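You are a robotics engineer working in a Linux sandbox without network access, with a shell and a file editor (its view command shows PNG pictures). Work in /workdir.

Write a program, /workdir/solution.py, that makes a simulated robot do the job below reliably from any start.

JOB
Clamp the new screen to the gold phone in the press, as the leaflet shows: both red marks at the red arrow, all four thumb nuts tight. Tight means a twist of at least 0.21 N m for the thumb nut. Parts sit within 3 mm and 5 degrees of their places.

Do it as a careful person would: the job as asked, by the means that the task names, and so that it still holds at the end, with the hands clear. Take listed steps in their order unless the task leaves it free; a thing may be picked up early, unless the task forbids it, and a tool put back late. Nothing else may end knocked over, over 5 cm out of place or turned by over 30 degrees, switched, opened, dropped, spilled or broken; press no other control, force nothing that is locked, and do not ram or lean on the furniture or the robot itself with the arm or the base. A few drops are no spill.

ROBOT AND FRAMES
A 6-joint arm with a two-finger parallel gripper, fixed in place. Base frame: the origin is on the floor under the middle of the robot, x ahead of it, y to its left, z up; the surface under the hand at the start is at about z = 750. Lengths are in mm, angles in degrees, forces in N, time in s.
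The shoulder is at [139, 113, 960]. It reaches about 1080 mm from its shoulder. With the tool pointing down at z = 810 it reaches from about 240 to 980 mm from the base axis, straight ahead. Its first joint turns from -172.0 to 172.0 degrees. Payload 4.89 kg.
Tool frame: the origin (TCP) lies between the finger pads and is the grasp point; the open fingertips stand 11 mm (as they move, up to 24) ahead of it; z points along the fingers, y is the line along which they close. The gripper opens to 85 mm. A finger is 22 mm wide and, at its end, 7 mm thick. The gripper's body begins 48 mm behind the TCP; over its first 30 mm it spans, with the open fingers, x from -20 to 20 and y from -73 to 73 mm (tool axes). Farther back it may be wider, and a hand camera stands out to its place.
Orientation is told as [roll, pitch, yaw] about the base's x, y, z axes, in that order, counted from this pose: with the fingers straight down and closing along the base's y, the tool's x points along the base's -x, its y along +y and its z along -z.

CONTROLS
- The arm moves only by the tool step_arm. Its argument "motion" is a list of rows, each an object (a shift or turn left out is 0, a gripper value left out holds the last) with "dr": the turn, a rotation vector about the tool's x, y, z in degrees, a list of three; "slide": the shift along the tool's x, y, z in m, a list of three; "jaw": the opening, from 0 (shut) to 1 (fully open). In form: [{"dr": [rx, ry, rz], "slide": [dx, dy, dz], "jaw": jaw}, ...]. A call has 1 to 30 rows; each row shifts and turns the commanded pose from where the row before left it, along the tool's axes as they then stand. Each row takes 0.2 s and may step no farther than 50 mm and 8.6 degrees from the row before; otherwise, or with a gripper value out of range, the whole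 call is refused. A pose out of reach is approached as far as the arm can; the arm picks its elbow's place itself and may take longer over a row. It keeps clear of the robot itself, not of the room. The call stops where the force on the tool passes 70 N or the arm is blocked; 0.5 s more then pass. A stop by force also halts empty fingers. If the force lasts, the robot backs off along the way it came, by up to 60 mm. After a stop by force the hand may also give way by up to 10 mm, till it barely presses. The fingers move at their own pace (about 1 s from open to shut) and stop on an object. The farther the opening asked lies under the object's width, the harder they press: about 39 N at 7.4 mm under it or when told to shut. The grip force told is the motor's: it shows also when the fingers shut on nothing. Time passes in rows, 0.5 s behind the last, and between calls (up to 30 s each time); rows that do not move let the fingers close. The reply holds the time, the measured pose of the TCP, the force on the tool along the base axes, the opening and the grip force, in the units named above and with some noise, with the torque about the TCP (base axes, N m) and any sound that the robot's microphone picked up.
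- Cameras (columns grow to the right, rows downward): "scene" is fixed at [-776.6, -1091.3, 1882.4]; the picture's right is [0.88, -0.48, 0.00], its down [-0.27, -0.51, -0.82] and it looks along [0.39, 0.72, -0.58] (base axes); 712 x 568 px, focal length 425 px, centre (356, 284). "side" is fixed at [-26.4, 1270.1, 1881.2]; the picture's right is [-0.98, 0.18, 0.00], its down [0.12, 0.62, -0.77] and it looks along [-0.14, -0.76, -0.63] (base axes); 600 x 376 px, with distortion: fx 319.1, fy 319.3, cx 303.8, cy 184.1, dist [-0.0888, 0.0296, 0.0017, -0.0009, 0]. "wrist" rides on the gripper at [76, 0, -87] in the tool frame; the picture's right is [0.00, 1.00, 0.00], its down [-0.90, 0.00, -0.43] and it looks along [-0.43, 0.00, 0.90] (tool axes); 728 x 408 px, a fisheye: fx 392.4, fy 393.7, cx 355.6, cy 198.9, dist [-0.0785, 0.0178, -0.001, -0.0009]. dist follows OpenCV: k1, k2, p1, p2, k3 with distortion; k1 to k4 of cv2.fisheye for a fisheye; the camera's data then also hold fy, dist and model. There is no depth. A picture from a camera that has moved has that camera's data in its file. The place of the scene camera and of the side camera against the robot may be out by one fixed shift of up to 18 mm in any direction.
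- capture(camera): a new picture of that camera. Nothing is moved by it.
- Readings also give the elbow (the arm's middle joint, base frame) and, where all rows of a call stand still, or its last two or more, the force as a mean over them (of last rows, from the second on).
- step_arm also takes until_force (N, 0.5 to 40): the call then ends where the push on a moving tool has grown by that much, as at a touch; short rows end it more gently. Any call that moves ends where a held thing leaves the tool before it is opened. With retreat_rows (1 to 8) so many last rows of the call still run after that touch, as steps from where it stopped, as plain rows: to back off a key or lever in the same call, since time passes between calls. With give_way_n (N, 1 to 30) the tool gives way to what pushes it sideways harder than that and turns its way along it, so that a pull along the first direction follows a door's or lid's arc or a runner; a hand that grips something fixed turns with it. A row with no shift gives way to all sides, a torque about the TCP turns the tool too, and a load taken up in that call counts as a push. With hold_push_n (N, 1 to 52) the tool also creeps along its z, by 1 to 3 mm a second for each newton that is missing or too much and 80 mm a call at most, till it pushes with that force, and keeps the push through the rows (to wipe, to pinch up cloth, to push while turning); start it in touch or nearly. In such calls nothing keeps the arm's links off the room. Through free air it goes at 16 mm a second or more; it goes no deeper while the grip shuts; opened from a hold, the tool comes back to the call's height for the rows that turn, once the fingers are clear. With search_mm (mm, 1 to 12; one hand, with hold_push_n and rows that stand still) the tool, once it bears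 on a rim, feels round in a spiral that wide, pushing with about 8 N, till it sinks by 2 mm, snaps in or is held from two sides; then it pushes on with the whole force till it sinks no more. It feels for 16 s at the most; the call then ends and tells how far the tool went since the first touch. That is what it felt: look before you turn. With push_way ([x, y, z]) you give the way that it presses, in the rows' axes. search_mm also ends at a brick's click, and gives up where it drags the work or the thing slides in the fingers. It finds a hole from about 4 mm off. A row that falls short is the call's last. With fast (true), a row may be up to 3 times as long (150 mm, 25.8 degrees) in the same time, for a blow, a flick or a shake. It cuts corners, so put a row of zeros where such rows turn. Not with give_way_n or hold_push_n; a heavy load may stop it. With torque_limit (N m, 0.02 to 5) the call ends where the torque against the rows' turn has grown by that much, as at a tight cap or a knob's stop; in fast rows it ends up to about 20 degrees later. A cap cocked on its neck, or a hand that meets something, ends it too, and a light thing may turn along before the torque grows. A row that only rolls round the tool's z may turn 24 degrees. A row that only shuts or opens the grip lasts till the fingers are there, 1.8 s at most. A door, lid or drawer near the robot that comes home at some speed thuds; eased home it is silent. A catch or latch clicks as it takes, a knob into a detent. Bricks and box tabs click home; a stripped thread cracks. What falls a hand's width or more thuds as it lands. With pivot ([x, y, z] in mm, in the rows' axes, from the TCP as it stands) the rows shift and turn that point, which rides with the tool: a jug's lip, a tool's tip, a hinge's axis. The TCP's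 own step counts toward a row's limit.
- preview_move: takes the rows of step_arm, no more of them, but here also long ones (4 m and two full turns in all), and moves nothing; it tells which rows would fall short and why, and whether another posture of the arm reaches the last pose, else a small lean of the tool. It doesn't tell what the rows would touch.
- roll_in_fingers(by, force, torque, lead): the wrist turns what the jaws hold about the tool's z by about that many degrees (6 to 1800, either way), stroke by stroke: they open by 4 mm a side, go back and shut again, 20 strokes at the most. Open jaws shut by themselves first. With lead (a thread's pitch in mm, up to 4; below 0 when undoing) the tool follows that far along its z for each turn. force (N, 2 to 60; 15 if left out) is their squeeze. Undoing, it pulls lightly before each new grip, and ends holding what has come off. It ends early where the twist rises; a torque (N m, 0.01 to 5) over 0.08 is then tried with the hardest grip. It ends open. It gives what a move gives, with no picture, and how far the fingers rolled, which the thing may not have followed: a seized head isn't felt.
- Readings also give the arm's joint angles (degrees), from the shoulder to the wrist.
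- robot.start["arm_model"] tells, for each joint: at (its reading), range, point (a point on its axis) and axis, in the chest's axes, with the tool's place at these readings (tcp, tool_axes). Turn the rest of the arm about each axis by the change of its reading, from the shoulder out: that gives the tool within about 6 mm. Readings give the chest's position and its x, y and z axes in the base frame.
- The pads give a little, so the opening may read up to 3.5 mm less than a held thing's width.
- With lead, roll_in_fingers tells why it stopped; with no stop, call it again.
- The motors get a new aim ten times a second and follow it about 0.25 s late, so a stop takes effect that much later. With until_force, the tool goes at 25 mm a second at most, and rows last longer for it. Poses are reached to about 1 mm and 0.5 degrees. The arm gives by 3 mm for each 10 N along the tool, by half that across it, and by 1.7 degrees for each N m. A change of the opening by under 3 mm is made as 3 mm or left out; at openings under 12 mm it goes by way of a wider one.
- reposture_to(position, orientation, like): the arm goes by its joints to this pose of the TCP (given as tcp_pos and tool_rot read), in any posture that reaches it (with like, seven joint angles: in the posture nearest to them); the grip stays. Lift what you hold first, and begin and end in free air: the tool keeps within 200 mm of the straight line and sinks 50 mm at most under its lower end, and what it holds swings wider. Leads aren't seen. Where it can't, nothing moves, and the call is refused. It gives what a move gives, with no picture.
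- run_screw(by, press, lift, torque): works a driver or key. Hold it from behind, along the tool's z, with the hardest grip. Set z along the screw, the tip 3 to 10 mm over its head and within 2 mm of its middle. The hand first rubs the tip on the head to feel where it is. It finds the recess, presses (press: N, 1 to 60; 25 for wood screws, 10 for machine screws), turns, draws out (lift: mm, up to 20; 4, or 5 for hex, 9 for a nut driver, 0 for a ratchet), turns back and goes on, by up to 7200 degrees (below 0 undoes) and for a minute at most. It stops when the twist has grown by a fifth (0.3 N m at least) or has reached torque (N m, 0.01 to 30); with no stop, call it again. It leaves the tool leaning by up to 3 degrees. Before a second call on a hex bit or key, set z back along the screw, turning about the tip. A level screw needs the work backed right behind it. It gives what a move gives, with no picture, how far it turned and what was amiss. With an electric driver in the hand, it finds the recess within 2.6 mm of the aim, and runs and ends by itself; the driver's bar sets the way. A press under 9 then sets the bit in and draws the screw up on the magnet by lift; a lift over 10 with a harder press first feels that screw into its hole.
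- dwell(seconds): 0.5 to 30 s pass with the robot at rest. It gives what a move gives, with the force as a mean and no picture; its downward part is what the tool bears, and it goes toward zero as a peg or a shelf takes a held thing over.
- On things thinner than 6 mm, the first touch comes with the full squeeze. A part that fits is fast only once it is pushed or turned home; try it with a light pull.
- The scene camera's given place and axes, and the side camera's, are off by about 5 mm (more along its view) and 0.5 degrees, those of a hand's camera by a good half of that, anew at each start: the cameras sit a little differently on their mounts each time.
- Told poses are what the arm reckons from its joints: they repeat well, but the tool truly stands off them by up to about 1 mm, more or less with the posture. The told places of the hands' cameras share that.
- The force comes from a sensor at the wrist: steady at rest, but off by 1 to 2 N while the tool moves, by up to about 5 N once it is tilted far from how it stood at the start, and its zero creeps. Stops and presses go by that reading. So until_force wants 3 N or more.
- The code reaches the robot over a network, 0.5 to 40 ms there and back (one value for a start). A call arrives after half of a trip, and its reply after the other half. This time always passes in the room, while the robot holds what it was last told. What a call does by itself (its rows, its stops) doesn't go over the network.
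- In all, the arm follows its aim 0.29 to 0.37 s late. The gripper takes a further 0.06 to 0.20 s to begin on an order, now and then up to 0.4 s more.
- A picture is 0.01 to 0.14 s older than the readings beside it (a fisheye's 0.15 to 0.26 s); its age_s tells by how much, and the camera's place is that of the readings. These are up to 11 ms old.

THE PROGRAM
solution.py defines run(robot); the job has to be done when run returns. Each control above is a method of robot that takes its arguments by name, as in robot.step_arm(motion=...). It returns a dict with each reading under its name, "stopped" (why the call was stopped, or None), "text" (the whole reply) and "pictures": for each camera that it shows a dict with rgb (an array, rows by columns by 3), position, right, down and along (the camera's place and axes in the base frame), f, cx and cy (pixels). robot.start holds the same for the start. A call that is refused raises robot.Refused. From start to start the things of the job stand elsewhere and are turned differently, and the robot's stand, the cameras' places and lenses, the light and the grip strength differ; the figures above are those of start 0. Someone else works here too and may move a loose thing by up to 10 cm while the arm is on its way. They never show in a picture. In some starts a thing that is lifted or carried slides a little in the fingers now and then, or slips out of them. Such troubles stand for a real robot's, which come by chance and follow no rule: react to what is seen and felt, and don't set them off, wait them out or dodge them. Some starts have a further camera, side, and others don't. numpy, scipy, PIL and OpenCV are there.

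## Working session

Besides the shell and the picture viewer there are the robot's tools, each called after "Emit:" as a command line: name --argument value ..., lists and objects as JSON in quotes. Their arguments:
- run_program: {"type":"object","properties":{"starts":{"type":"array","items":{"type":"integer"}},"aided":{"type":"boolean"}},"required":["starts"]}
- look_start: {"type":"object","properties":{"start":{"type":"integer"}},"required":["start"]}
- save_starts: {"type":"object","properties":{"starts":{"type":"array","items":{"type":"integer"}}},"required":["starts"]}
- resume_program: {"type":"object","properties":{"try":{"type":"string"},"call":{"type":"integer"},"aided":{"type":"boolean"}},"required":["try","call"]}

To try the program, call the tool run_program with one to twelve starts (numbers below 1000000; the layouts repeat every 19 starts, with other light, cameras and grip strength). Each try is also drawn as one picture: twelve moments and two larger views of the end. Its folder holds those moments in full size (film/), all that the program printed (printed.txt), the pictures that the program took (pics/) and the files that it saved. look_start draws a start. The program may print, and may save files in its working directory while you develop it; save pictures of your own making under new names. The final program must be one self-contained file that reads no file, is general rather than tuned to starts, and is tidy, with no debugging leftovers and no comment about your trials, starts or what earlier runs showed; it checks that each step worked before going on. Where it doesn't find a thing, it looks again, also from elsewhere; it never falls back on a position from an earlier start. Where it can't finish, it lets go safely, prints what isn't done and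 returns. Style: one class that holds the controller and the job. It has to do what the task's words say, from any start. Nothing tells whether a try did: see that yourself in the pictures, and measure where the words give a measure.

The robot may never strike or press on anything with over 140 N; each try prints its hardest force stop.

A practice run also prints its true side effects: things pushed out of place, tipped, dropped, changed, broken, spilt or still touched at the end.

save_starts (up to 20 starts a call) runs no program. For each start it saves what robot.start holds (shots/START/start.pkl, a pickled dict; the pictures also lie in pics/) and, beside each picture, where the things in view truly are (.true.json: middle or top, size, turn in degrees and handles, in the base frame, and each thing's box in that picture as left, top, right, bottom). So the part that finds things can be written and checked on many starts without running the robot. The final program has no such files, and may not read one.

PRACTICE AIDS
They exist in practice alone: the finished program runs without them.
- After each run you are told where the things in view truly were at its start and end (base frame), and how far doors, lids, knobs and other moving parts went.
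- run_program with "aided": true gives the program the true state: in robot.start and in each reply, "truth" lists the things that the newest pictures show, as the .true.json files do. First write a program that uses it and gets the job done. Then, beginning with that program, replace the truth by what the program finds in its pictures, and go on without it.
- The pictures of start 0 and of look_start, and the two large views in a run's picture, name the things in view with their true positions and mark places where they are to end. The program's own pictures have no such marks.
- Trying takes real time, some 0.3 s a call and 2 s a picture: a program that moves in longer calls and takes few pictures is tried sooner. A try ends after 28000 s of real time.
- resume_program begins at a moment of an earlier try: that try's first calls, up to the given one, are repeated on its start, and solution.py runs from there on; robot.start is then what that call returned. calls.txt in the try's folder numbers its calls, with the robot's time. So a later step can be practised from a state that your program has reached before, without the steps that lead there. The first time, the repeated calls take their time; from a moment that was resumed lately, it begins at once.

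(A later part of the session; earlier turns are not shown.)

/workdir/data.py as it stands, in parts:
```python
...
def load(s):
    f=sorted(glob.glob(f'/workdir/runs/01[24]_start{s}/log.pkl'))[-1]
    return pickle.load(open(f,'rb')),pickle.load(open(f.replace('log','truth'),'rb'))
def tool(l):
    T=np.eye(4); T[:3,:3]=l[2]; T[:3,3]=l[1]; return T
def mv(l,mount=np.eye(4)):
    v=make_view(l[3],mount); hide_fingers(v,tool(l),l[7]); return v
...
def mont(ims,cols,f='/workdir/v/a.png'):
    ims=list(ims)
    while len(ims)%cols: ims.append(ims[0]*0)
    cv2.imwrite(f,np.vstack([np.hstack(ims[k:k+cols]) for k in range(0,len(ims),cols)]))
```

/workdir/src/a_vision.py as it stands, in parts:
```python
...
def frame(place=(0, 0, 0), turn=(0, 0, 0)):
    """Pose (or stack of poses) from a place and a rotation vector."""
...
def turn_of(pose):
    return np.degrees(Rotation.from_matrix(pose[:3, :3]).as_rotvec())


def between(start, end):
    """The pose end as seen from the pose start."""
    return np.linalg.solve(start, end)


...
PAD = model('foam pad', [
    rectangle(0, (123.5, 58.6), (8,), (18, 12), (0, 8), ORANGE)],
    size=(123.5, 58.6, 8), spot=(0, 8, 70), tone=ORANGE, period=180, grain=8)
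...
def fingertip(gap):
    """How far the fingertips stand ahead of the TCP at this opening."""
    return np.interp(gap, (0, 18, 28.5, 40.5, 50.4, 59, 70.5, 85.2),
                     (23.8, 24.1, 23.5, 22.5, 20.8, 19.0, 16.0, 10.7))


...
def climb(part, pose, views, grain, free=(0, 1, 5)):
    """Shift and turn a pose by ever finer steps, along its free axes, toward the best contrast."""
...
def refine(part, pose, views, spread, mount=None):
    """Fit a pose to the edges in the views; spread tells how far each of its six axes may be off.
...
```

View /workdir/v/a.png

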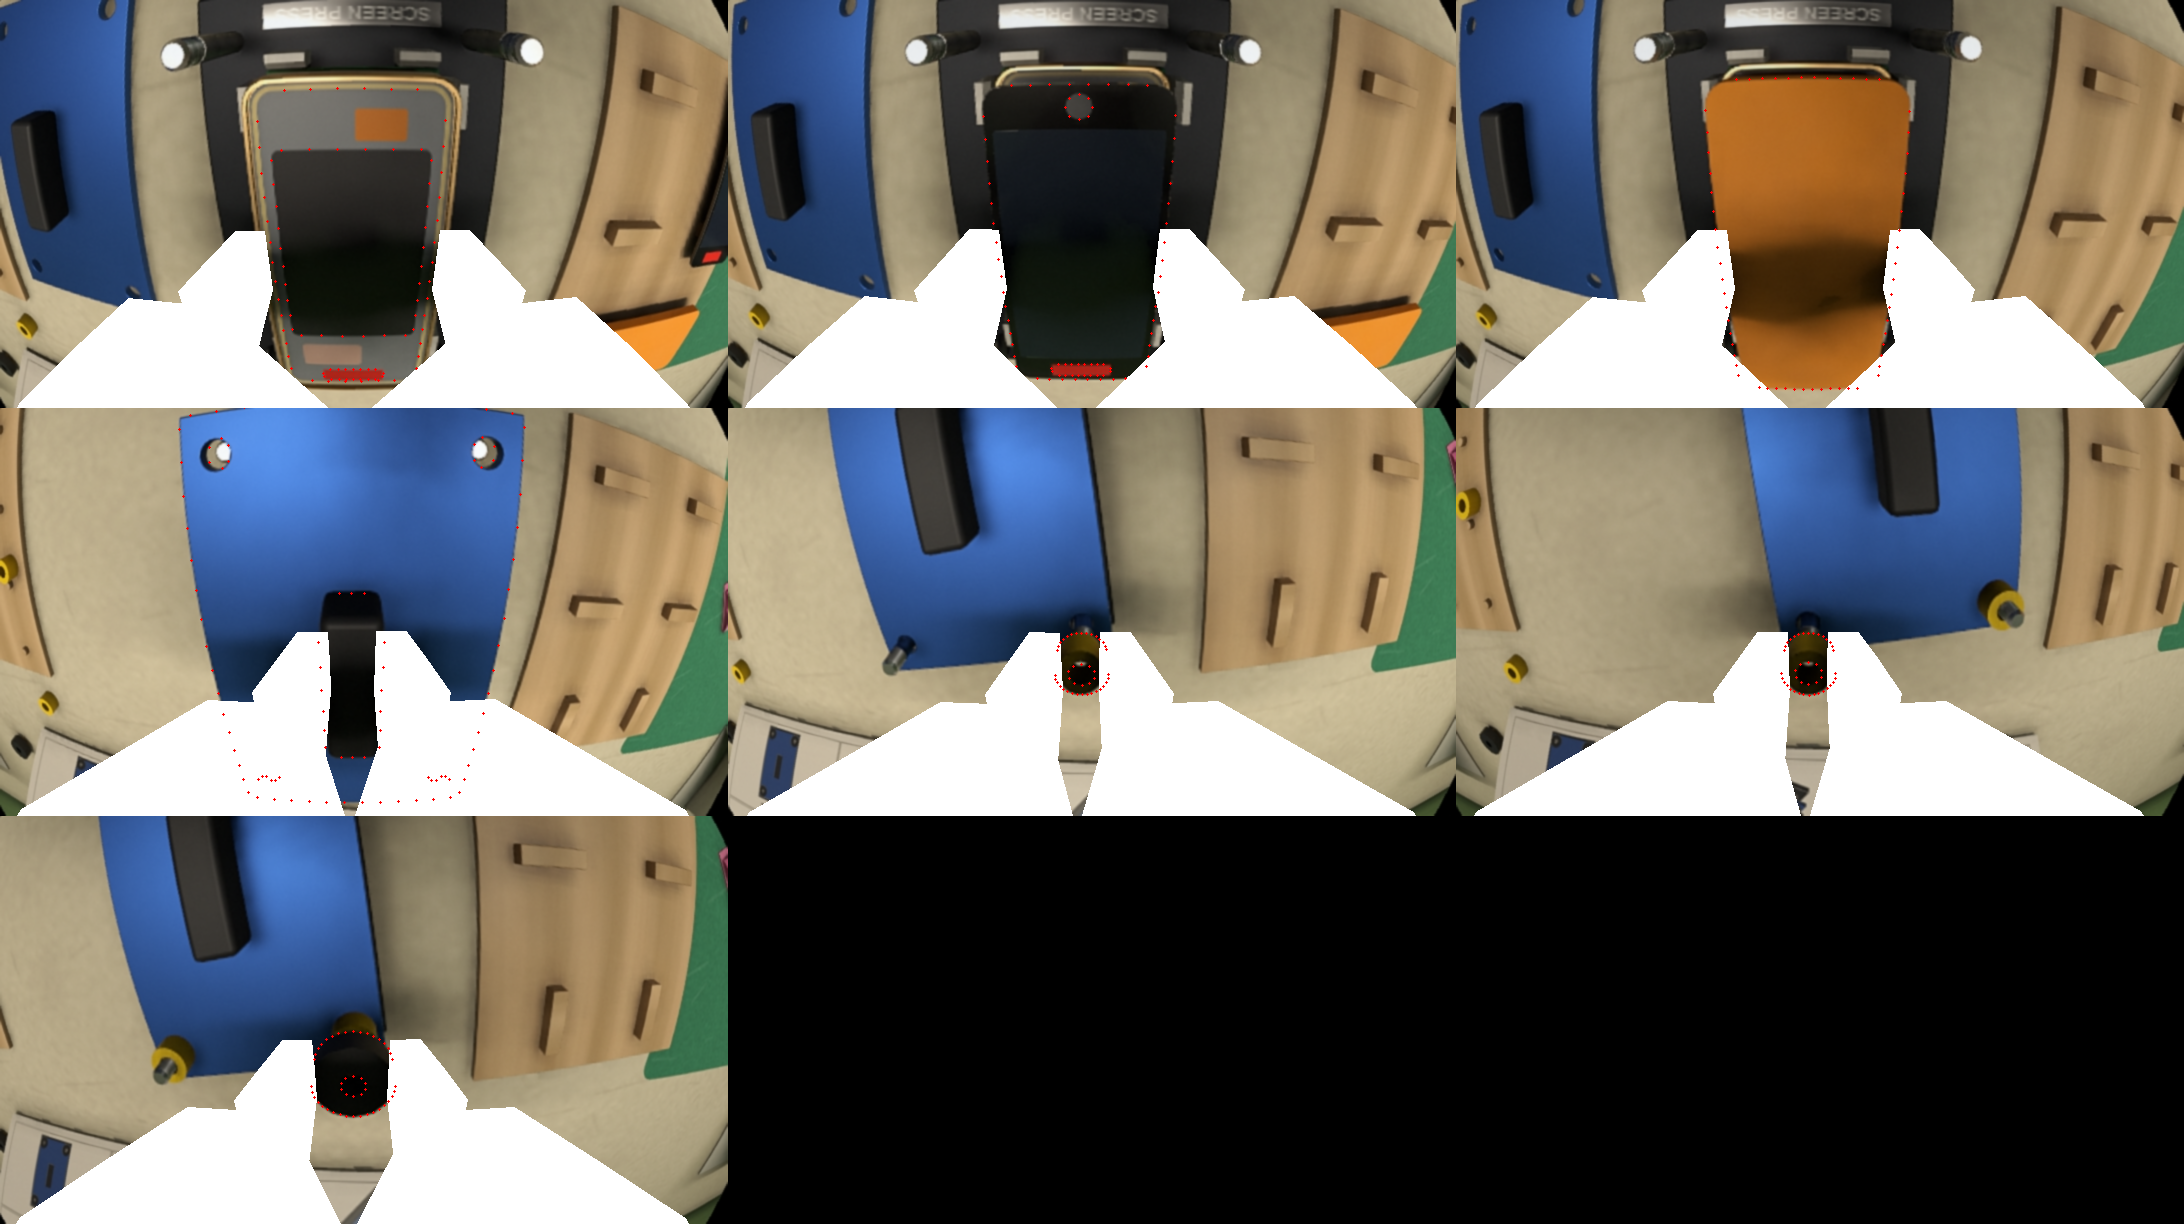

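```bash
cd /workdir; ls src v; sed -n '/^PINHOLE/,$p' src/a_vision.py
```

```text
src:
a_vision.py

v:
a.png
b.png
det.pkl
m.png
mount.pkl
press.pkl
PINHOLE = (1 / 3, 2 / 15, 17 / 315, 62 / 2835)  # the series of the tangent, as a fisheye's distortion


def fingertip(gap):
    """How far the fingertips stand ahead of the TCP at this opening."""
    return np.interp(gap, (0, 18, 28.5, 40.5, 50.4, 59, 70.5, 85.2),
                     (23.8, 24.1, 23.5, 22.5, 20.8, 19.0, 16.0, 10.7))


def project(view, points):
    local = (points - view.pose[:3, 3]) @ view.pose[:3, :3]
    radius = np.hypot(local[..., 0], local[..., 1]) + 1e-9
    angle = np.minimum(np.arctan2(radius, local[..., 2]), 1.5)
    bent = angle * np.polyval(view.lens, angle * angle)
    return local[..., :2] * (bent / radius)[..., None] * view.focal + view.centre


def rays(view, pixels):
    plane = (np.asarray(pixels, float) - view.centre) / view.focal
    angle = bent = np.linalg.norm(plane, axis=-1, keepdims=True) + 1e-9
    for _ in range(8):
        angle = bent / np.polyval(view.lens, angle * angle)
    return np.concatenate([plane * np.sin(angle) / bent, np.cos(angle)], -1) @ view.pose[:3, :3].T


def sample(image, pixels):
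    """Values of an image at a two-dimensional array of pixels; NaN where it shows nothing."""
    return cv2.remap(image, pixels.astype(np.float32), None, cv2.INTER_LINEAR,
                     borderMode=cv2.BORDER_CONSTANT, borderValue=(np.nan,) * 3)


def hide(view, pose, corners):
    """Blank out a convex body in the view."""
    corners = np.asarray(corners, float)
    points = (corners[:, None] + corners[None]).reshape(-1, 3) / 2
    hull = cv2.convexHull(project(view, transform(pose, points)).round().astype(np.int32))
    covered = cv2.fillConvexPoly(np.zeros(view.rgb.shape[:2], np.uint8), hull, 1) > 0
    view.rgb[covered] = view.log[covered] = np.nan


def make_view(picture, mount):
    """A picture with its camera; mount is the error in the camera's told pose."""
    told = frame(picture['position'])
    axes = np.column_stack([picture['right'], picture['down'], picture['along']])
    told[:3, :3] = Rotation.from_matrix(axes).as_matrix()
    rgb = cv2.GaussianBlur(np.asarray(picture['rgb'], np.float32), (0, 0), 0.7)
    return SimpleNamespace(
        told=told, pose=told @ mount, rgb=rgb, log=np.log(rgb + 10),
        focal=np.array([picture['f'], picture.get('fy', picture['f'])]),
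        centre=np.array([picture['cx'], picture['cy']]),
        lens=np.r_[np.asarray(picture['dist'] if picture.get('model') == 'fisheye' else PINHOLE)[3::-1], 1])


def hide_fingers(view, tool, gap):
    half, tip = gap / 2, fingertip(gap)
    for side in (-1, 1):
        finger = [(half - 1, tip + 1), (half + 9, tip + 1), (half - 1, tip - 45), (half + 17, tip - 32)]
        linkage = [(half, tip - 46), (half + 24, tip - 46), (66, -66), (66, -85), (0, -85), (0, -55)]
        hide(view, tool, [(x, side * y, z) for x in (-12, 12) for y, z in finger])
        hide(view, tool, [(x, side * y, z) for x in (-20, 20) for y, z in linkage])


def silhouette(part, poses, view):
    """The outline's points in the part's frame: each wall's top if it faces away, else its foot."""
    outline = part.outline
    eye = np.einsum('...ji,...j->...i', poses[..., :3, :3], view.pose[:3, 3] - poses[..., :3, 3])
    facing = ((eye[..., None, :2] - outline[:, :2]) * outline[:, 2:4]).sum(-1) > 0
    height = np.where(facing, outline[:, 4], outline[:, 5])[..., None]
    points = np.concatenate([np.broadcast_to(outline[:, :2], facing.shape + (2,)), height], -1)
    return points, np.pad(outline[:, 2:4], ((0, 0), (0, 1)))


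def contrast(part, poses, views, probe):
    """For each pose, how well the colours on both sides of the outline fit the part (1 at best)."""
    total = 0
    for view in views:
        points, normals = silhouette(part, poses, view)
        inner, outer = (sample(view.log, project(view, transform(poses, points + step * normals)))
                        for step in (-probe, probe))
        step = np.nan_to_num(((inner - outer) * part.outline[:, 6:]).sum(-1))
        total = total + np.tanh(step / 0.35).mean(-1)
    return total / len(views)


def climb(part, pose, views, grain, free=(0, 1, 5)):
    """Shift and turn a pose by ever finer steps, along its free axes, toward the best contrast."""
    moves = np.zeros((3 ** len(free), 6))
    moves[:, free] = list(product((0, -1, 1), repeat=len(free)))
    moves[:, 3:] *= 100 / max(part.size[0], 25)
    middle = frame((0, 0, part.size[2] / 2))
    while grain > 0.6:
        for _ in range(3):
            poses = pose @ middle @ frame(moves[:, :3] * grain, moves[:, 3:] * grain) @ np.linalg.inv(middle)
            scores = contrast(part, poses, views, max(grain, 1.5))
            pose = poses[scores.argmax()]
            if scores.argmax() == 0:
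                break
        grain /= 2
    return pose, scores.max()


def spots(part, view, level, near=None, radius=650):
    """Places on the bench where a patch of the part's telling colour stands out."""
    _, height, size = part.spot
    pitch = min(size / 9, 6)
    middle = np.r_[(view.pose[:3, 3] if near is None else near)[:2], level + height]
    steps = np.arange(-radius - size, radius + size, pitch)
    grid = middle + np.stack([*np.meshgrid(steps, steps), np.zeros((len(steps),) * 2)], -1)
    tone = sample(view.log @ np.float32(part.tone), project(view, grid))
    seen = np.isfinite(tone).astype(np.float32)
    core, surround = (cv2.GaussianBlur(np.nan_to_num(tone), (0, 0), width / pitch)
                      / (cv2.GaussianBlur(seen, (0, 0), width / pitch) + 1e-6) for width in (size / 3.5, size / 1.5))
    response = (core - surround) * seen * (np.linalg.norm(grid - middle, axis=-1) < radius)
    peaks = (response > 0.15) & (response >= cv2.dilate(response, np.ones((9, 9), np.uint8)))
    return grid[peaks][np.argsort(-response[peaks])[:20]]


def detect(part, view, level, near=None, radius=650):
    """Level poses of the part that the view suggests, with their scores, the best first."""
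    turns = flat((0, 0, 0))[None]
    if part.period:
        turns = frame(turn=np.arange(0, part.period, 3.0)[:, None] * UP)
    found = []
    for spot in spots(part, view, level, near, radius):
        poses = frame(spot) @ turns @ frame((-part.spot[0], 0, -part.spot[1]))
        pose = poses[contrast(part, poses, [view], part.grain).argmax()]
        poses = pose @ frame([(x, y, 0) for x, y in product(np.arange(-4, 5) * part.grain, repeat=2)])
        pose = poses[contrast(part, poses, [view], part.grain).argmax()]
        found.append(climb(part, pose, [view], part.grain, (0, 1, 5) if part.period else (0, 1)))
    return sorted(found, key=lambda item: -item[1])


def find_edges(part, pose, view, reach):
    """Where the outline's edges lie in the view, looking reach pixels to either side."""
    points, normals = silhouette(part, pose, view)
    pixels = project(view, transform(pose, points))
    along = project(view, transform(pose, points + 0.1 * np.cross(UP, normals))) - pixels
    along /= np.linalg.norm(along, axis=1, keepdims=True) + 1e-12
    across = along[:, ::-1] * (1, -1)
    outward = project(view, transform(pose, points + 0.1 * normals)) - pixels
    across *= np.sign((outward * across).sum(1, keepdims=True))
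    steps = np.arange(-reach - 1, reach + 1.1, 0.25)
    line = pixels[:, None] + steps[:, None] * across[:, None]
    colours = np.mean([sample(view.rgb, line + k * along[:, None]) for k in (-1, 0, 1)], 0)
    profile = (colours * part.outline[:, None, 6:]).sum(-1)
    drop = np.nan_to_num(profile[:, :-8] - profile[:, 8:], nan=-1e3)
    top, rows = drop.argmax(1), np.arange(len(drop))
    before, after = drop[rows, top - 1], drop[rows, np.minimum(top + 1, drop.shape[1] - 1)]
    good = (top > 0) & (top < drop.shape[1] - 1) & (drop[rows, top] > 4) & (np.minimum(before, after) > 0)
    weight = np.maximum(drop - 0.7 * drop[rows, top, None], 0) * (abs(np.arange(drop.shape[1]) - top[:, None]) < 7)
    offset = weight @ steps[4:-4] / (weight.sum(1) + 1e-9)
    visible = np.isfinite(profile[:, len(steps) // 2]).sum()
    return points[good], (pixels + offset[:, None] * across)[good], across[good], visible


def refine(part, pose, views, spread, mount=None):
    """Fit a pose to the edges in the views; spread tells how far each of its six axes may be off.

    With mount, the camera's mounting error is fitted as well. The result holds the pose, the share
    of the outline that is in view and the share of this that lies on edges.
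    """
    spread = np.r_[spread, (4, 4, 4, 0.6, 0.6, 0.6), 0.4, np.full(3 * len(views), 0.25)]
    free = spread > 0
    free[6:12], free[13:] = mount is not None, len(views) > 1
    middle = frame((0, 0, part.size[2] / 2))

    def state(x):
        """The pose, the mount, the blur's shift of the edges and each camera with its own error."""
        values = np.zeros(len(spread))
        values[free] = x * spread[free]
        fitted = None if mount is None else mount @ frame(values[6:9], values[9:12])
        cameras = [SimpleNamespace(**{**vars(v), 'pose': moved(v.pose if mount is None else v.told @ fitted, shift)})
                   for v, shift in zip(views, values[13:].reshape(-1, 3))]
        return pose @ middle @ frame(values[:3], values[3:6]) @ np.linalg.inv(middle), fitted, values[12], cameras

    def misses(x):
        now, _, blur, cameras = state(x)
        return np.concatenate([((project(camera, transform(now, points)) - pixels) * across).sum(1) + blur
                               for camera, (points, pixels, across, _) in zip(cameras, edges)])

    def residuals(x):
        miss = misses(x) / (0.2 * reach)
        return np.r_[np.sign(miss) * np.sqrt(np.log1p(miss * miss)), x]

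    x = np.zeros(free.sum())
    for reach in (5, 3, 2):
        now, _, _, cameras = state(x)
        edges = [find_edges(part, now, camera, reach) for camera in cameras]
        x = least_squares(residuals, x, max_nfev=8).x
    now, fitted, _, _ = state(x)
    visible = sum(item[3] for item in edges)
    return SimpleNamespace(pose=now, mount=fitted, seen=visible / len(part.outline) / len(views),
                           support=(abs(misses(x)) < 0.8).sum() / max(visible, 1))
```

```bash
cd /workdir; cat > t7.py <<'E'
from data import *
MO=pickle.load(open('v/mount.pkl','rb'))
def scaled(part,sx,sy):
    o=part.outline.copy(); o[:,0]*=sx; o[:,1]*=sy; return SimpleNamespace(**{**vars(part),'outline':o})
log=pickle.load(open('runs/007_start0/log.pkl','rb'))
for i in (20,21,22,23):
    l=log[i]; H=frame((0,0,1.5+fingertip(l[7])),(0,180,0)); v=mv(l,MO[0]); T=tool(l)
    for sx,sy in ((1,l[7]/58.6),(1,.94),(1.015,l[7]/58.6)):
        m=scaled(PAD,sx,sy); p,sc=climb(m,T@H,[v],3,(0,2,4)); f=refine(m,p,[v],(4,1,3,.7,4,1)); e=between(T@H,f.pose); print(i,l[7],sx,round(sy,3),e[:3,3],turn_of(e),'%.2f'%f.support)
ims=[]
for run,ids in (('008',(2,3,4,10,11,12)),('009',(2,3,4))):
    log=pickle.load(open(f'runs/{run}_start0/log.pkl','rb'))
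    for i in ids:
        im=log[i][3]['rgb'][190:320,300:410,::-1].astype(np.float32); im=(np.log(im+6)-np.log(6))/np.log(261/6)*255
        ims.append(cv2.resize(im.clip(0,255).astype(np.uint8),None,fx=3,fy=3,interpolation=cv2.INTER_CUBIC))
mont(ims,5)
E
python t7.py
```

```text
20 55.5 1 0.947 [ 0.77 -0.37 -0.65] [-0.06 -0.17 -0.07] 0.83
20 55.5 1 0.94 [ 0.82 -0.37 -0.54] [-0.07  0.19 -0.07] 0.81
20 55.5 1.015 0.947 [ 1.97 -0.39 -1.92] [-0.08  0.53 -0.09] 0.79
21 55.2 1 0.942 [ 0.72 -0.58 -0.57] [ 0.15  0.11 -0.09] 0.88
21 55.2 1 0.94 [ 0.73 -0.58 -0.55] [ 0.14  0.21 -0.09] 0.86
21 55.2 1.015 0.942 [ 1.88 -0.58 -1.8 ] [ 0.08  0.81 -0.07] 0.88
22 55.2 1 0.942 [ 0.89  0.18 -0.13] [ 0.07  0.09 -0.07] 0.95
22 55.2 1 0.94 [ 0.9   0.18 -0.1 ] [ 0.07  0.19 -0.07] 0.95
22 55.2 1.015 0.942 [ 1.98  0.15 -1.15] [ 0.02  0.82 -0.1 ] 0.93
23 55.2 1 0.942 [ 1.84 -0.06 -0.76] [ 0.21  0.43 -0.1 ] 0.93
23 55.2 1 0.94 [ 1.82 -0.07 -0.67] [ 0.19  0.54 -0.11] 0.90
23 55.2 1.015 0.942 [-1.08 -0.03  0.24] [ 0.07 -0.33 -0.03] 0.68
```

View /workdir/v/a.png

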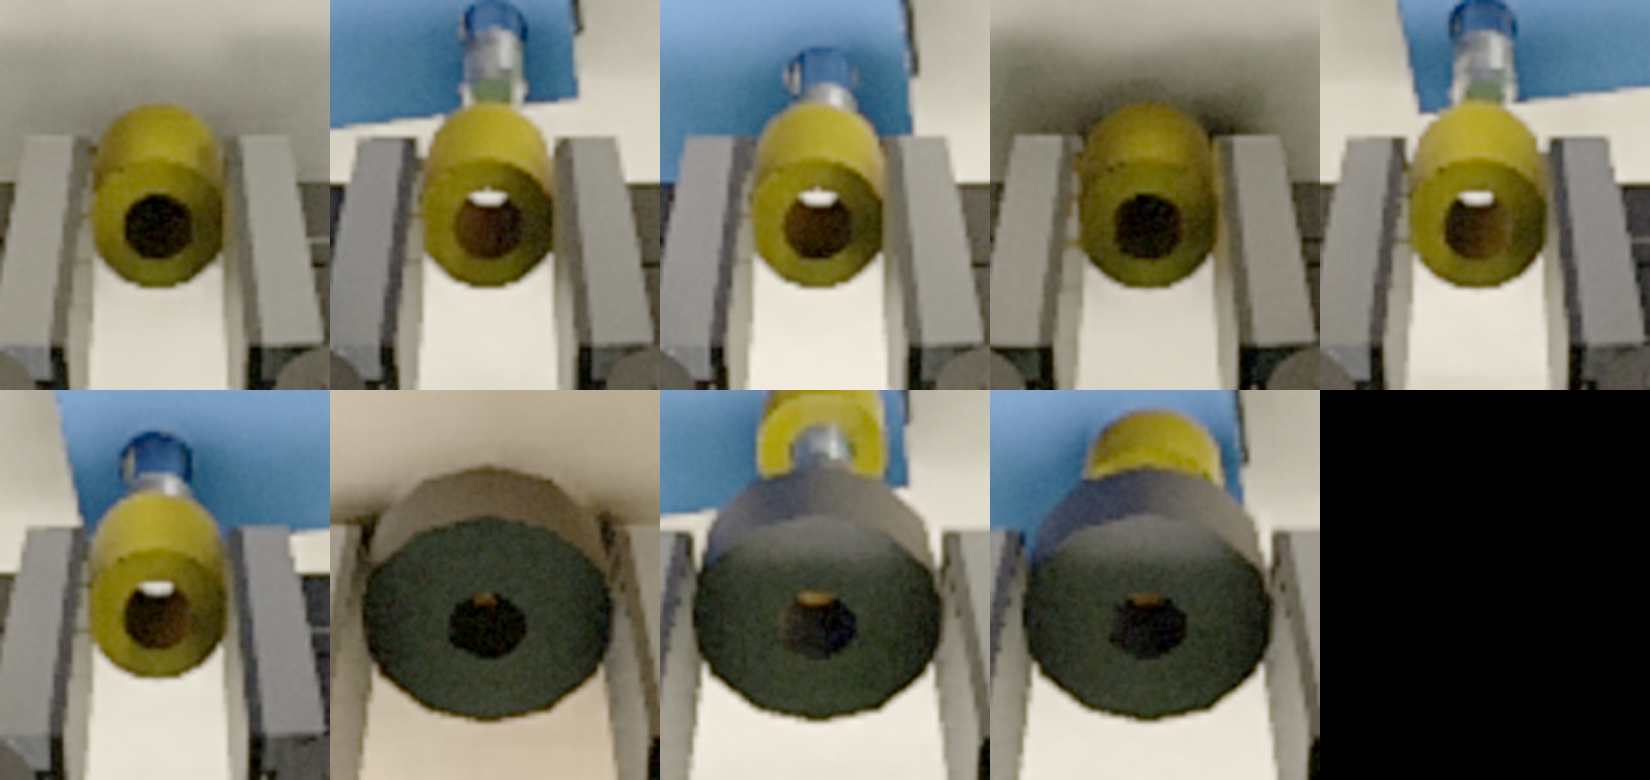

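```bash
cd /workdir && ls && ls src runs && cat src/a_vision.py
```

```text
base.py
corr0.npy
corr0b.npy
data.py
ex1.py
ex10.py
ex11.py
ex12.py
ex2.py
ex3.py
ex4.py
ex5.py
ex6.py
ex7.py
ex8.py
ex9.py
fit.py
geo1.py
geo2.py
geo3.py
lst.py
lst.txt
mont.py
pick.py
pics
runs
shots
show.py
solution.py
src
start0
t1.py
t2.py
t3.py
t4.py
t5.py
t6.py
t7.py
v
vis.py
runs:
002_start0
003_start0
004_start0
005_start0
006_start0
007_start0
008_start0
009_start0
010_start0
011_start0
012_start0
012_start1
012_start2
012_start3
012_start4
012_start5
012_start6
012_start7
012_start8
012_start9
013_start0
014_start10
014_start11
014_start12
014_start13
014_start14
014_start15
014_start16
014_start17
014_start18
014_start9

src:
a_vision.py
"""Clamp the new screen to the gold phone in the screen press.

Lengths are in mm, angles in degrees. A pose is a 4 x 4 matrix. The frame of a part lies in the
middle of its underside, with z up and x toward its red mark.
"""
from itertools import product
from types import SimpleNamespace

import cv2
import numpy as np
from scipy.optimize import least_squares
from scipy.spatial import cKDTree
from scipy.spatial.transform import Rotation

UP = np.array([0.0, 0.0, 1.0])


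# ---------------------------------------------------------------------------------------- geometry

def frame(place=(0, 0, 0), turn=(0, 0, 0)):
    """Pose (or stack of poses) from a place and a rotation vector."""
    place, turn = np.broadcast_arrays(np.asarray(place, float), np.asarray(turn, float))
    pose = np.zeros(place.shape[:-1] + (4, 4))
    pose[..., :3, :3] = Rotation.from_rotvec(np.radians(turn)).as_matrix()
    pose[..., :3, 3] = place
    pose[..., 3, 3] = 1
    return pose


def flat(place, yaw=0.0):
    return frame(place, (0, 0, yaw))


def moved(pose, shift):
    return frame(shift) @ pose


def transform(pose, points):
    return np.asarray(points, float) @ np.swapaxes(pose[..., :3, :3], -1, -2) + pose[..., None, :3, 3]


def turn_of(pose):
    return np.degrees(Rotation.from_matrix(pose[:3, :3]).as_rotvec())


def between(start, end):
    """The pose end as seen from the pose start."""
    return np.linalg.solve(start, end)


def wrap(angle, period=360.0):
    return (angle + period / 2) % period - period / 2


def bearing(vector):
    return np.degrees(np.arctan2(vector[1], vector[0]))


def heading(angle):
    return np.array([np.cos(np.radians(angle)), np.sin(np.radians(angle)), 0.0])


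def tilt(pose):
    return np.degrees(np.arccos(min(1.0, abs(pose[2, 2]))))


def length(vector):
    return float(np.linalg.norm(vector))


# ------------------------------------------------------------------------------------- part models
# An outline has one row for each point on an edge: x, y, the outward normal, the heights of the
# wall's foot and top, and the weights of red, green and blue that are higher inside than outside.

RED, GREEN, BLUE = (1, -0.5, -0.5), (-0.5, 1, -0.5), (-0.8, 0, 0.8)
ORANGE, YELLOW = (0.8, 0, -0.8), (0.5, 0.5, -1)
DARK, LIGHT = (-1 / 3,) * 3, (1 / 3,) * 3


def edge(points, normals, heights, tone):
    return np.array([(*p, *n, *heights, *tone) for p, n in zip(points, normals)], float)


def polygon(corners, margins, counts, heights, tone):
    corners = np.array(corners, float)
    points, normals = [], []
    for i, (a, b) in enumerate(zip(corners, np.roll(corners, -1, 0))):
        along, margin = (b - a) / length(b - a), margins[i % len(margins)]
        points += list(np.linspace(a + margin * along, b - margin * along, counts[i % len(counts)]))
        normals += [(along[1], -along[0])] * counts[i % len(counts)]
    return edge(points, normals, heights, tone)


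def rectangle(x, size, margins, counts, heights, tone):
    corners = np.array([(-1, -1), (1, -1), (1, 1), (-1, 1)]) * size / 2 + (x, 0)
    return polygon(corners, margins, counts, heights, tone)


def circle(middle, diameter, count, heights, tone, hole=False):
    normals = np.array([heading(a)[:2] for a in np.arange(count) * 360 / count])
    return edge(normals * diameter / 2 + middle, -normals if hole else normals, heights, tone)


def model(name, outlines, **figures):
    return SimpleNamespace(name=name, outline=np.vstack(outlines), **figures)


STUDS = np.array([(72, 41), (-72, -41), (72, -41), (-72, 41)], float)  # in crosswise order

PRESS = model('press', [
    rectangle(0, (122, 58), (28, 18), (12, 5), (15.4, 15.4), GREEN),
    rectangle(0, (180, 110), (4,), (14, 9), (0, 10.6), DARK),
    polygon([(70.3, -13.6), (88.1, 0), (70.3, 13.6)], (5,), (5,), (10.7, 10.7), RED)],
    size=(180, 110, 10.6), spot=(76.5, 10.7, 18), tone=RED, period=360, grain=3)
PHONE = model('phone', [
    rectangle(-6, (70, 44), (3,), (10, 6), (7.1, 7.1), DARK),
    rectangle(0, (115, 50.4), (8,), (14, 6), (7.1, 7.1), BLUE),
    rectangle(53, (7, 24), (2.5, 3), (2, 7), (7.1, 7.1), RED)],
    size=(124, 59, 9), spot=(53, 7.1, 14), tone=RED, period=360, grain=3)
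SCREEN = model('screen', [
    rectangle(0, (119.3, 54.3), (8,), (16, 8), (0, 2.6), DARK),
    rectangle(53, (7.5, 24.5), (2.5, 3), (2, 8), (2.6, 2.6), RED),
    circle((-53.5, 0), 7.2, 8, (2.6, 2.6), LIGHT)],
    size=(119.3, 54.3, 2.6), spot=(53, 2.6, 14), tone=RED, period=360, grain=3)
PAD = model('foam pad', [
    rectangle(0, (123.5, 58.6), (8,), (18, 12), (0, 8), ORANGE)],
    size=(123.5, 58.6, 8), spot=(0, 8, 70), tone=ORANGE, period=180, grain=8)
PLATE = model('pressure plate', [
    rectangle(0, (172, 106), (4,), (16, 12), (0, 6), BLUE),
    rectangle(0, (52, 18), (5,), (6, 3), (6, 28), np.negative(BLUE)),
    *[circle(stud, 10, 6, (0, 6), BLUE, hole=True) for stud in STUDS]],
    size=(172, 106, 6), spot=(0, 6, 120), tone=BLUE, period=180, grain=12)
BUFFER = model('buffer', [
    circle((0, 0), 17.7, 32, (0.2, 12), YELLOW),
    circle((0, 0), 8.9, 10, (12, 12), LIGHT, hole=True)],
    size=(18, 18, 12), spot=(0, 8, 19), tone=YELLOW, period=0, grain=3)
NUT = model('thumb nut', [
    circle((0, 0), 27.4, 36, (2.3, 14), DARK),
    circle((0, 0), 8.35, 10, (14, 14), LIGHT, hole=True)],
    size=(28, 28, 14), spot=(0, 9.5, 30), tone=DARK, period=0, grain=3)


# ------------------------------------------------------------------------------------------ vision

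PINHOLE = (1 / 3, 2 / 15, 17 / 315, 62 / 2835)  # the series of the tangent, as a fisheye's distortion


def fingertip(gap):
    """How far the fingertips stand ahead of the TCP at this opening."""
    return np.interp(gap, (0, 18, 28.5, 40.5, 50.4, 59, 70.5, 85.2),
                     (23.8, 24.1, 23.5, 22.5, 20.8, 19.0, 16.0, 10.7))


def project(view, points):
    local = (points - view.pose[:3, 3]) @ view.pose[:3, :3]
    radius = np.hypot(local[..., 0], local[..., 1]) + 1e-9
    angle = np.minimum(np.arctan2(radius, local[..., 2]), 1.5)
    bent = angle * np.polyval(view.lens, angle * angle)
    return local[..., :2] * (bent / radius)[..., None] * view.focal + view.centre


def rays(view, pixels):
    plane = (np.asarray(pixels, float) - view.centre) / view.focal
    angle = bent = np.linalg.norm(plane, axis=-1, keepdims=True) + 1e-9
    for _ in range(8):
        angle = bent / np.polyval(view.lens, angle * angle)
    return np.concatenate([plane * np.sin(angle) / bent, np.cos(angle)], -1) @ view.pose[:3, :3].T


def sample(image, pixels):
    """Values of an image at a two-dimensional array of pixels; NaN where it shows nothing."""
    return cv2.remap(image, pixels.astype(np.float32), None, cv2.INTER_LINEAR,
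                     borderMode=cv2.BORDER_CONSTANT, borderValue=(np.nan,) * 3)


def hide(view, pose, corners):
    """Blank out a convex body in the view."""
    corners = np.asarray(corners, float)
    points = (corners[:, None] + corners[None]).reshape(-1, 3) / 2
    hull = cv2.convexHull(project(view, transform(pose, points)).round().astype(np.int32))
    covered = cv2.fillConvexPoly(np.zeros(view.rgb.shape[:2], np.uint8), hull, 1) > 0
    view.rgb[covered] = view.log[covered] = np.nan


def make_view(picture, mount):
    """A picture with its camera; mount is the error in the camera's told pose."""
    told = frame(picture['position'])
    axes = np.column_stack([picture['right'], picture['down'], picture['along']])
    told[:3, :3] = Rotation.from_matrix(axes).as_matrix()
    rgb = cv2.GaussianBlur(np.asarray(picture['rgb'], np.float32), (0, 0), 0.7)
    return SimpleNamespace(
        told=told, pose=told @ mount, rgb=rgb, log=np.log(rgb + 10),
        focal=np.array([picture['f'], picture.get('fy', picture['f'])]),
        centre=np.array([picture['cx'], picture['cy']]),
        lens=np.r_[np.asarray(picture['dist'] if picture.get('model') == 'fisheye' else PINHOLE)[3::-1], 1])


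def hide_fingers(view, tool, gap):
    half, tip = gap / 2, fingertip(gap)
    for side in (-1, 1):
        finger = [(half - 1, tip + 1), (half + 9, tip + 1), (half - 1, tip - 45), (half + 17, tip - 32)]
        linkage = [(half, tip - 46), (half + 24, tip - 46), (66, -66), (66, -85), (0, -85), (0, -55)]
        hide(view, tool, [(x, side * y, z) for x in (-12, 12) for y, z in finger])
        hide(view, tool, [(x, side * y, z) for x in (-20, 20) for y, z in linkage])


def silhouette(part, poses, view):
    """The outline's points in the part's frame: each wall's top if it faces away, else its foot."""
    outline = part.outline
    eye = np.einsum('...ji,...j->...i', poses[..., :3, :3], view.pose[:3, 3] - poses[..., :3, 3])
    facing = ((eye[..., None, :2] - outline[:, :2]) * outline[:, 2:4]).sum(-1) > 0
    height = np.where(facing, outline[:, 4], outline[:, 5])[..., None]
    points = np.concatenate([np.broadcast_to(outline[:, :2], facing.shape + (2,)), height], -1)
    return points, np.pad(outline[:, 2:4], ((0, 0), (0, 1)))


def contrast(part, poses, views, probe):
    """For each pose, how well the colours on both sides of the outline fit the part (1 at best)."""
    total = 0
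    for view in views:
        points, normals = silhouette(part, poses, view)
        inner, outer = (sample(view.log, project(view, transform(poses, points + step * normals)))
                        for step in (-probe, probe))
        step = np.nan_to_num(((inner - outer) * part.outline[:, 6:]).sum(-1))
        total = total + np.tanh(step / 0.35).mean(-1)
    return total / len(views)


def climb(part, pose, views, grain, free=(0, 1, 5)):
    """Shift and turn a pose by ever finer steps, along its free axes, toward the best contrast."""
    moves = np.zeros((3 ** len(free), 6))
    moves[:, free] = list(product((0, -1, 1), repeat=len(free)))
    moves[:, 3:] *= 100 / max(part.size[0], 25)
    middle = frame((0, 0, part.size[2] / 2))
    while grain > 0.6:
        for _ in range(3):
            poses = pose @ middle @ frame(moves[:, :3] * grain, moves[:, 3:] * grain) @ np.linalg.inv(middle)
            scores = contrast(part, poses, views, max(grain, 1.5))
            pose = poses[scores.argmax()]
            if scores.argmax() == 0:
                break
        grain /= 2
    return pose, scores.max()


def spots(part, view, level, near=None, radius=650):
    """Places on the bench where a patch of the part's telling colour stands out."""
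    _, height, size = part.spot
    pitch = min(size / 9, 6)
    middle = np.r_[(view.pose[:3, 3] if near is None else near)[:2], level + height]
    steps = np.arange(-radius - size, radius + size, pitch)
    grid = middle + np.stack([*np.meshgrid(steps, steps), np.zeros((len(steps),) * 2)], -1)
    tone = sample(view.log @ np.float32(part.tone), project(view, grid))
    seen = np.isfinite(tone).astype(np.float32)
    core, surround = (cv2.GaussianBlur(np.nan_to_num(tone), (0, 0), width / pitch)
                      / (cv2.GaussianBlur(seen, (0, 0), width / pitch) + 1e-6) for width in (size / 3.5, size / 1.5))
    response = (core - surround) * seen * (np.linalg.norm(grid - middle, axis=-1) < radius)
    peaks = (response > 0.15) & (response >= cv2.dilate(response, np.ones((9, 9), np.uint8)))
    return grid[peaks][np.argsort(-response[peaks])[:20]]


def detect(part, view, level, near=None, radius=650):
    """Level poses of the part that the view suggests, with their scores, the best first."""
    turns = flat((0, 0, 0))[None]
    if part.period:
        turns = frame(turn=np.arange(0, part.period, 3.0)[:, None] * UP)
    found = []
    for spot in spots(part, view, level, near, radius):
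        poses = frame(spot) @ turns @ frame((-part.spot[0], 0, -part.spot[1]))
        pose = poses[contrast(part, poses, [view], part.grain).argmax()]
        poses = pose @ frame([(x, y, 0) for x, y in product(np.arange(-4, 5) * part.grain, repeat=2)])
        pose = poses[contrast(part, poses, [view], part.grain).argmax()]
        found.append(climb(part, pose, [view], part.grain, (0, 1, 5) if part.period else (0, 1)))
    return sorted(found, key=lambda item: -item[1])


def find_edges(part, pose, view, reach):
    """Where the outline's edges lie in the view, looking reach pixels to either side."""
    points, normals = silhouette(part, pose, view)
    pixels = project(view, transform(pose, points))
    along = project(view, transform(pose, points + 0.1 * np.cross(UP, normals))) - pixels
    along /= np.linalg.norm(along, axis=1, keepdims=True) + 1e-12
    across = along[:, ::-1] * (1, -1)
    outward = project(view, transform(pose, points + 0.1 * normals)) - pixels
    across *= np.sign((outward * across).sum(1, keepdims=True))
    steps = np.arange(-reach - 1, reach + 1.1, 0.25)
    line = pixels[:, None] + steps[:, None] * across[:, None]
    colours = np.mean([sample(view.rgb, line + k * along[:, None]) for k in (-1, 0, 1)], 0)
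    profile = (colours * part.outline[:, None, 6:]).sum(-1)
    drop = np.nan_to_num(profile[:, :-8] - profile[:, 8:], nan=-1e3)
    top, rows = drop.argmax(1), np.arange(len(drop))
    before, after = drop[rows, top - 1], drop[rows, np.minimum(top + 1, drop.shape[1] - 1)]
    good = (top > 0) & (top < drop.shape[1] - 1) & (drop[rows, top] > 4) & (np.minimum(before, after) > 0)
    weight = np.maximum(drop - 0.7 * drop[rows, top, None], 0) * (abs(np.arange(drop.shape[1]) - top[:, None]) < 7)
    offset = weight @ steps[4:-4] / (weight.sum(1) + 1e-9)
    visible = np.isfinite(profile[:, len(steps) // 2]).sum()
    return points[good], (pixels + offset[:, None] * across)[good], across[good], visible


def refine(part, pose, views, spread, mount=None):
    """Fit a pose to the edges in the views; spread tells how far each of its six axes may be off.

    With mount, the camera's mounting error is fitted as well. The result holds the pose, the share
    of the outline that is in view and the share of this that lies on edges.
    """
    spread = np.r_[spread, (4, 4, 4, 0.6, 0.6, 0.6), 0.4, np.full(3 * len(views), 0.25)]
    free = spread > 0
    free[6:12], free[13:] = mount is not None, len(views) > 1
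    middle = frame((0, 0, part.size[2] / 2))

    def state(x):
        """The pose, the mount, the blur's shift of the edges and each camera with its own error."""
        values = np.zeros(len(spread))
        values[free] = x * spread[free]
        fitted = None if mount is None else mount @ frame(values[6:9], values[9:12])
        cameras = [SimpleNamespace(**{**vars(v), 'pose': moved(v.pose if mount is None else v.told @ fitted, shift)})
                   for v, shift in zip(views, values[13:].reshape(-1, 3))]
        return pose @ middle @ frame(values[:3], values[3:6]) @ np.linalg.inv(middle), fitted, values[12], cameras

    def misses(x):
        now, _, blur, cameras = state(x)
        return np.concatenate([((project(camera, transform(now, points)) - pixels) * across).sum(1) + blur
                               for camera, (points, pixels, across, _) in zip(cameras, edges)])

    def residuals(x):
        miss = misses(x) / (0.2 * reach)
        return np.r_[np.sign(miss) * np.sqrt(np.log1p(miss * miss)), x]

    x = np.zeros(free.sum())
    for reach in (5, 3, 2):
        now, _, _, cameras = state(x)
        edges = [find_edges(part, now, camera, reach) for camera in cameras]
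        x = least_squares(residuals, x, max_nfev=8).x
    now, fitted, _, _ = state(x)
    visible = sum(item[3] for item in edges)
    return SimpleNamespace(pose=now, mount=fitted, seen=visible / len(part.outline) / len(views),
                           support=(abs(misses(x)) < 0.8).sum() / max(visible, 1))
```

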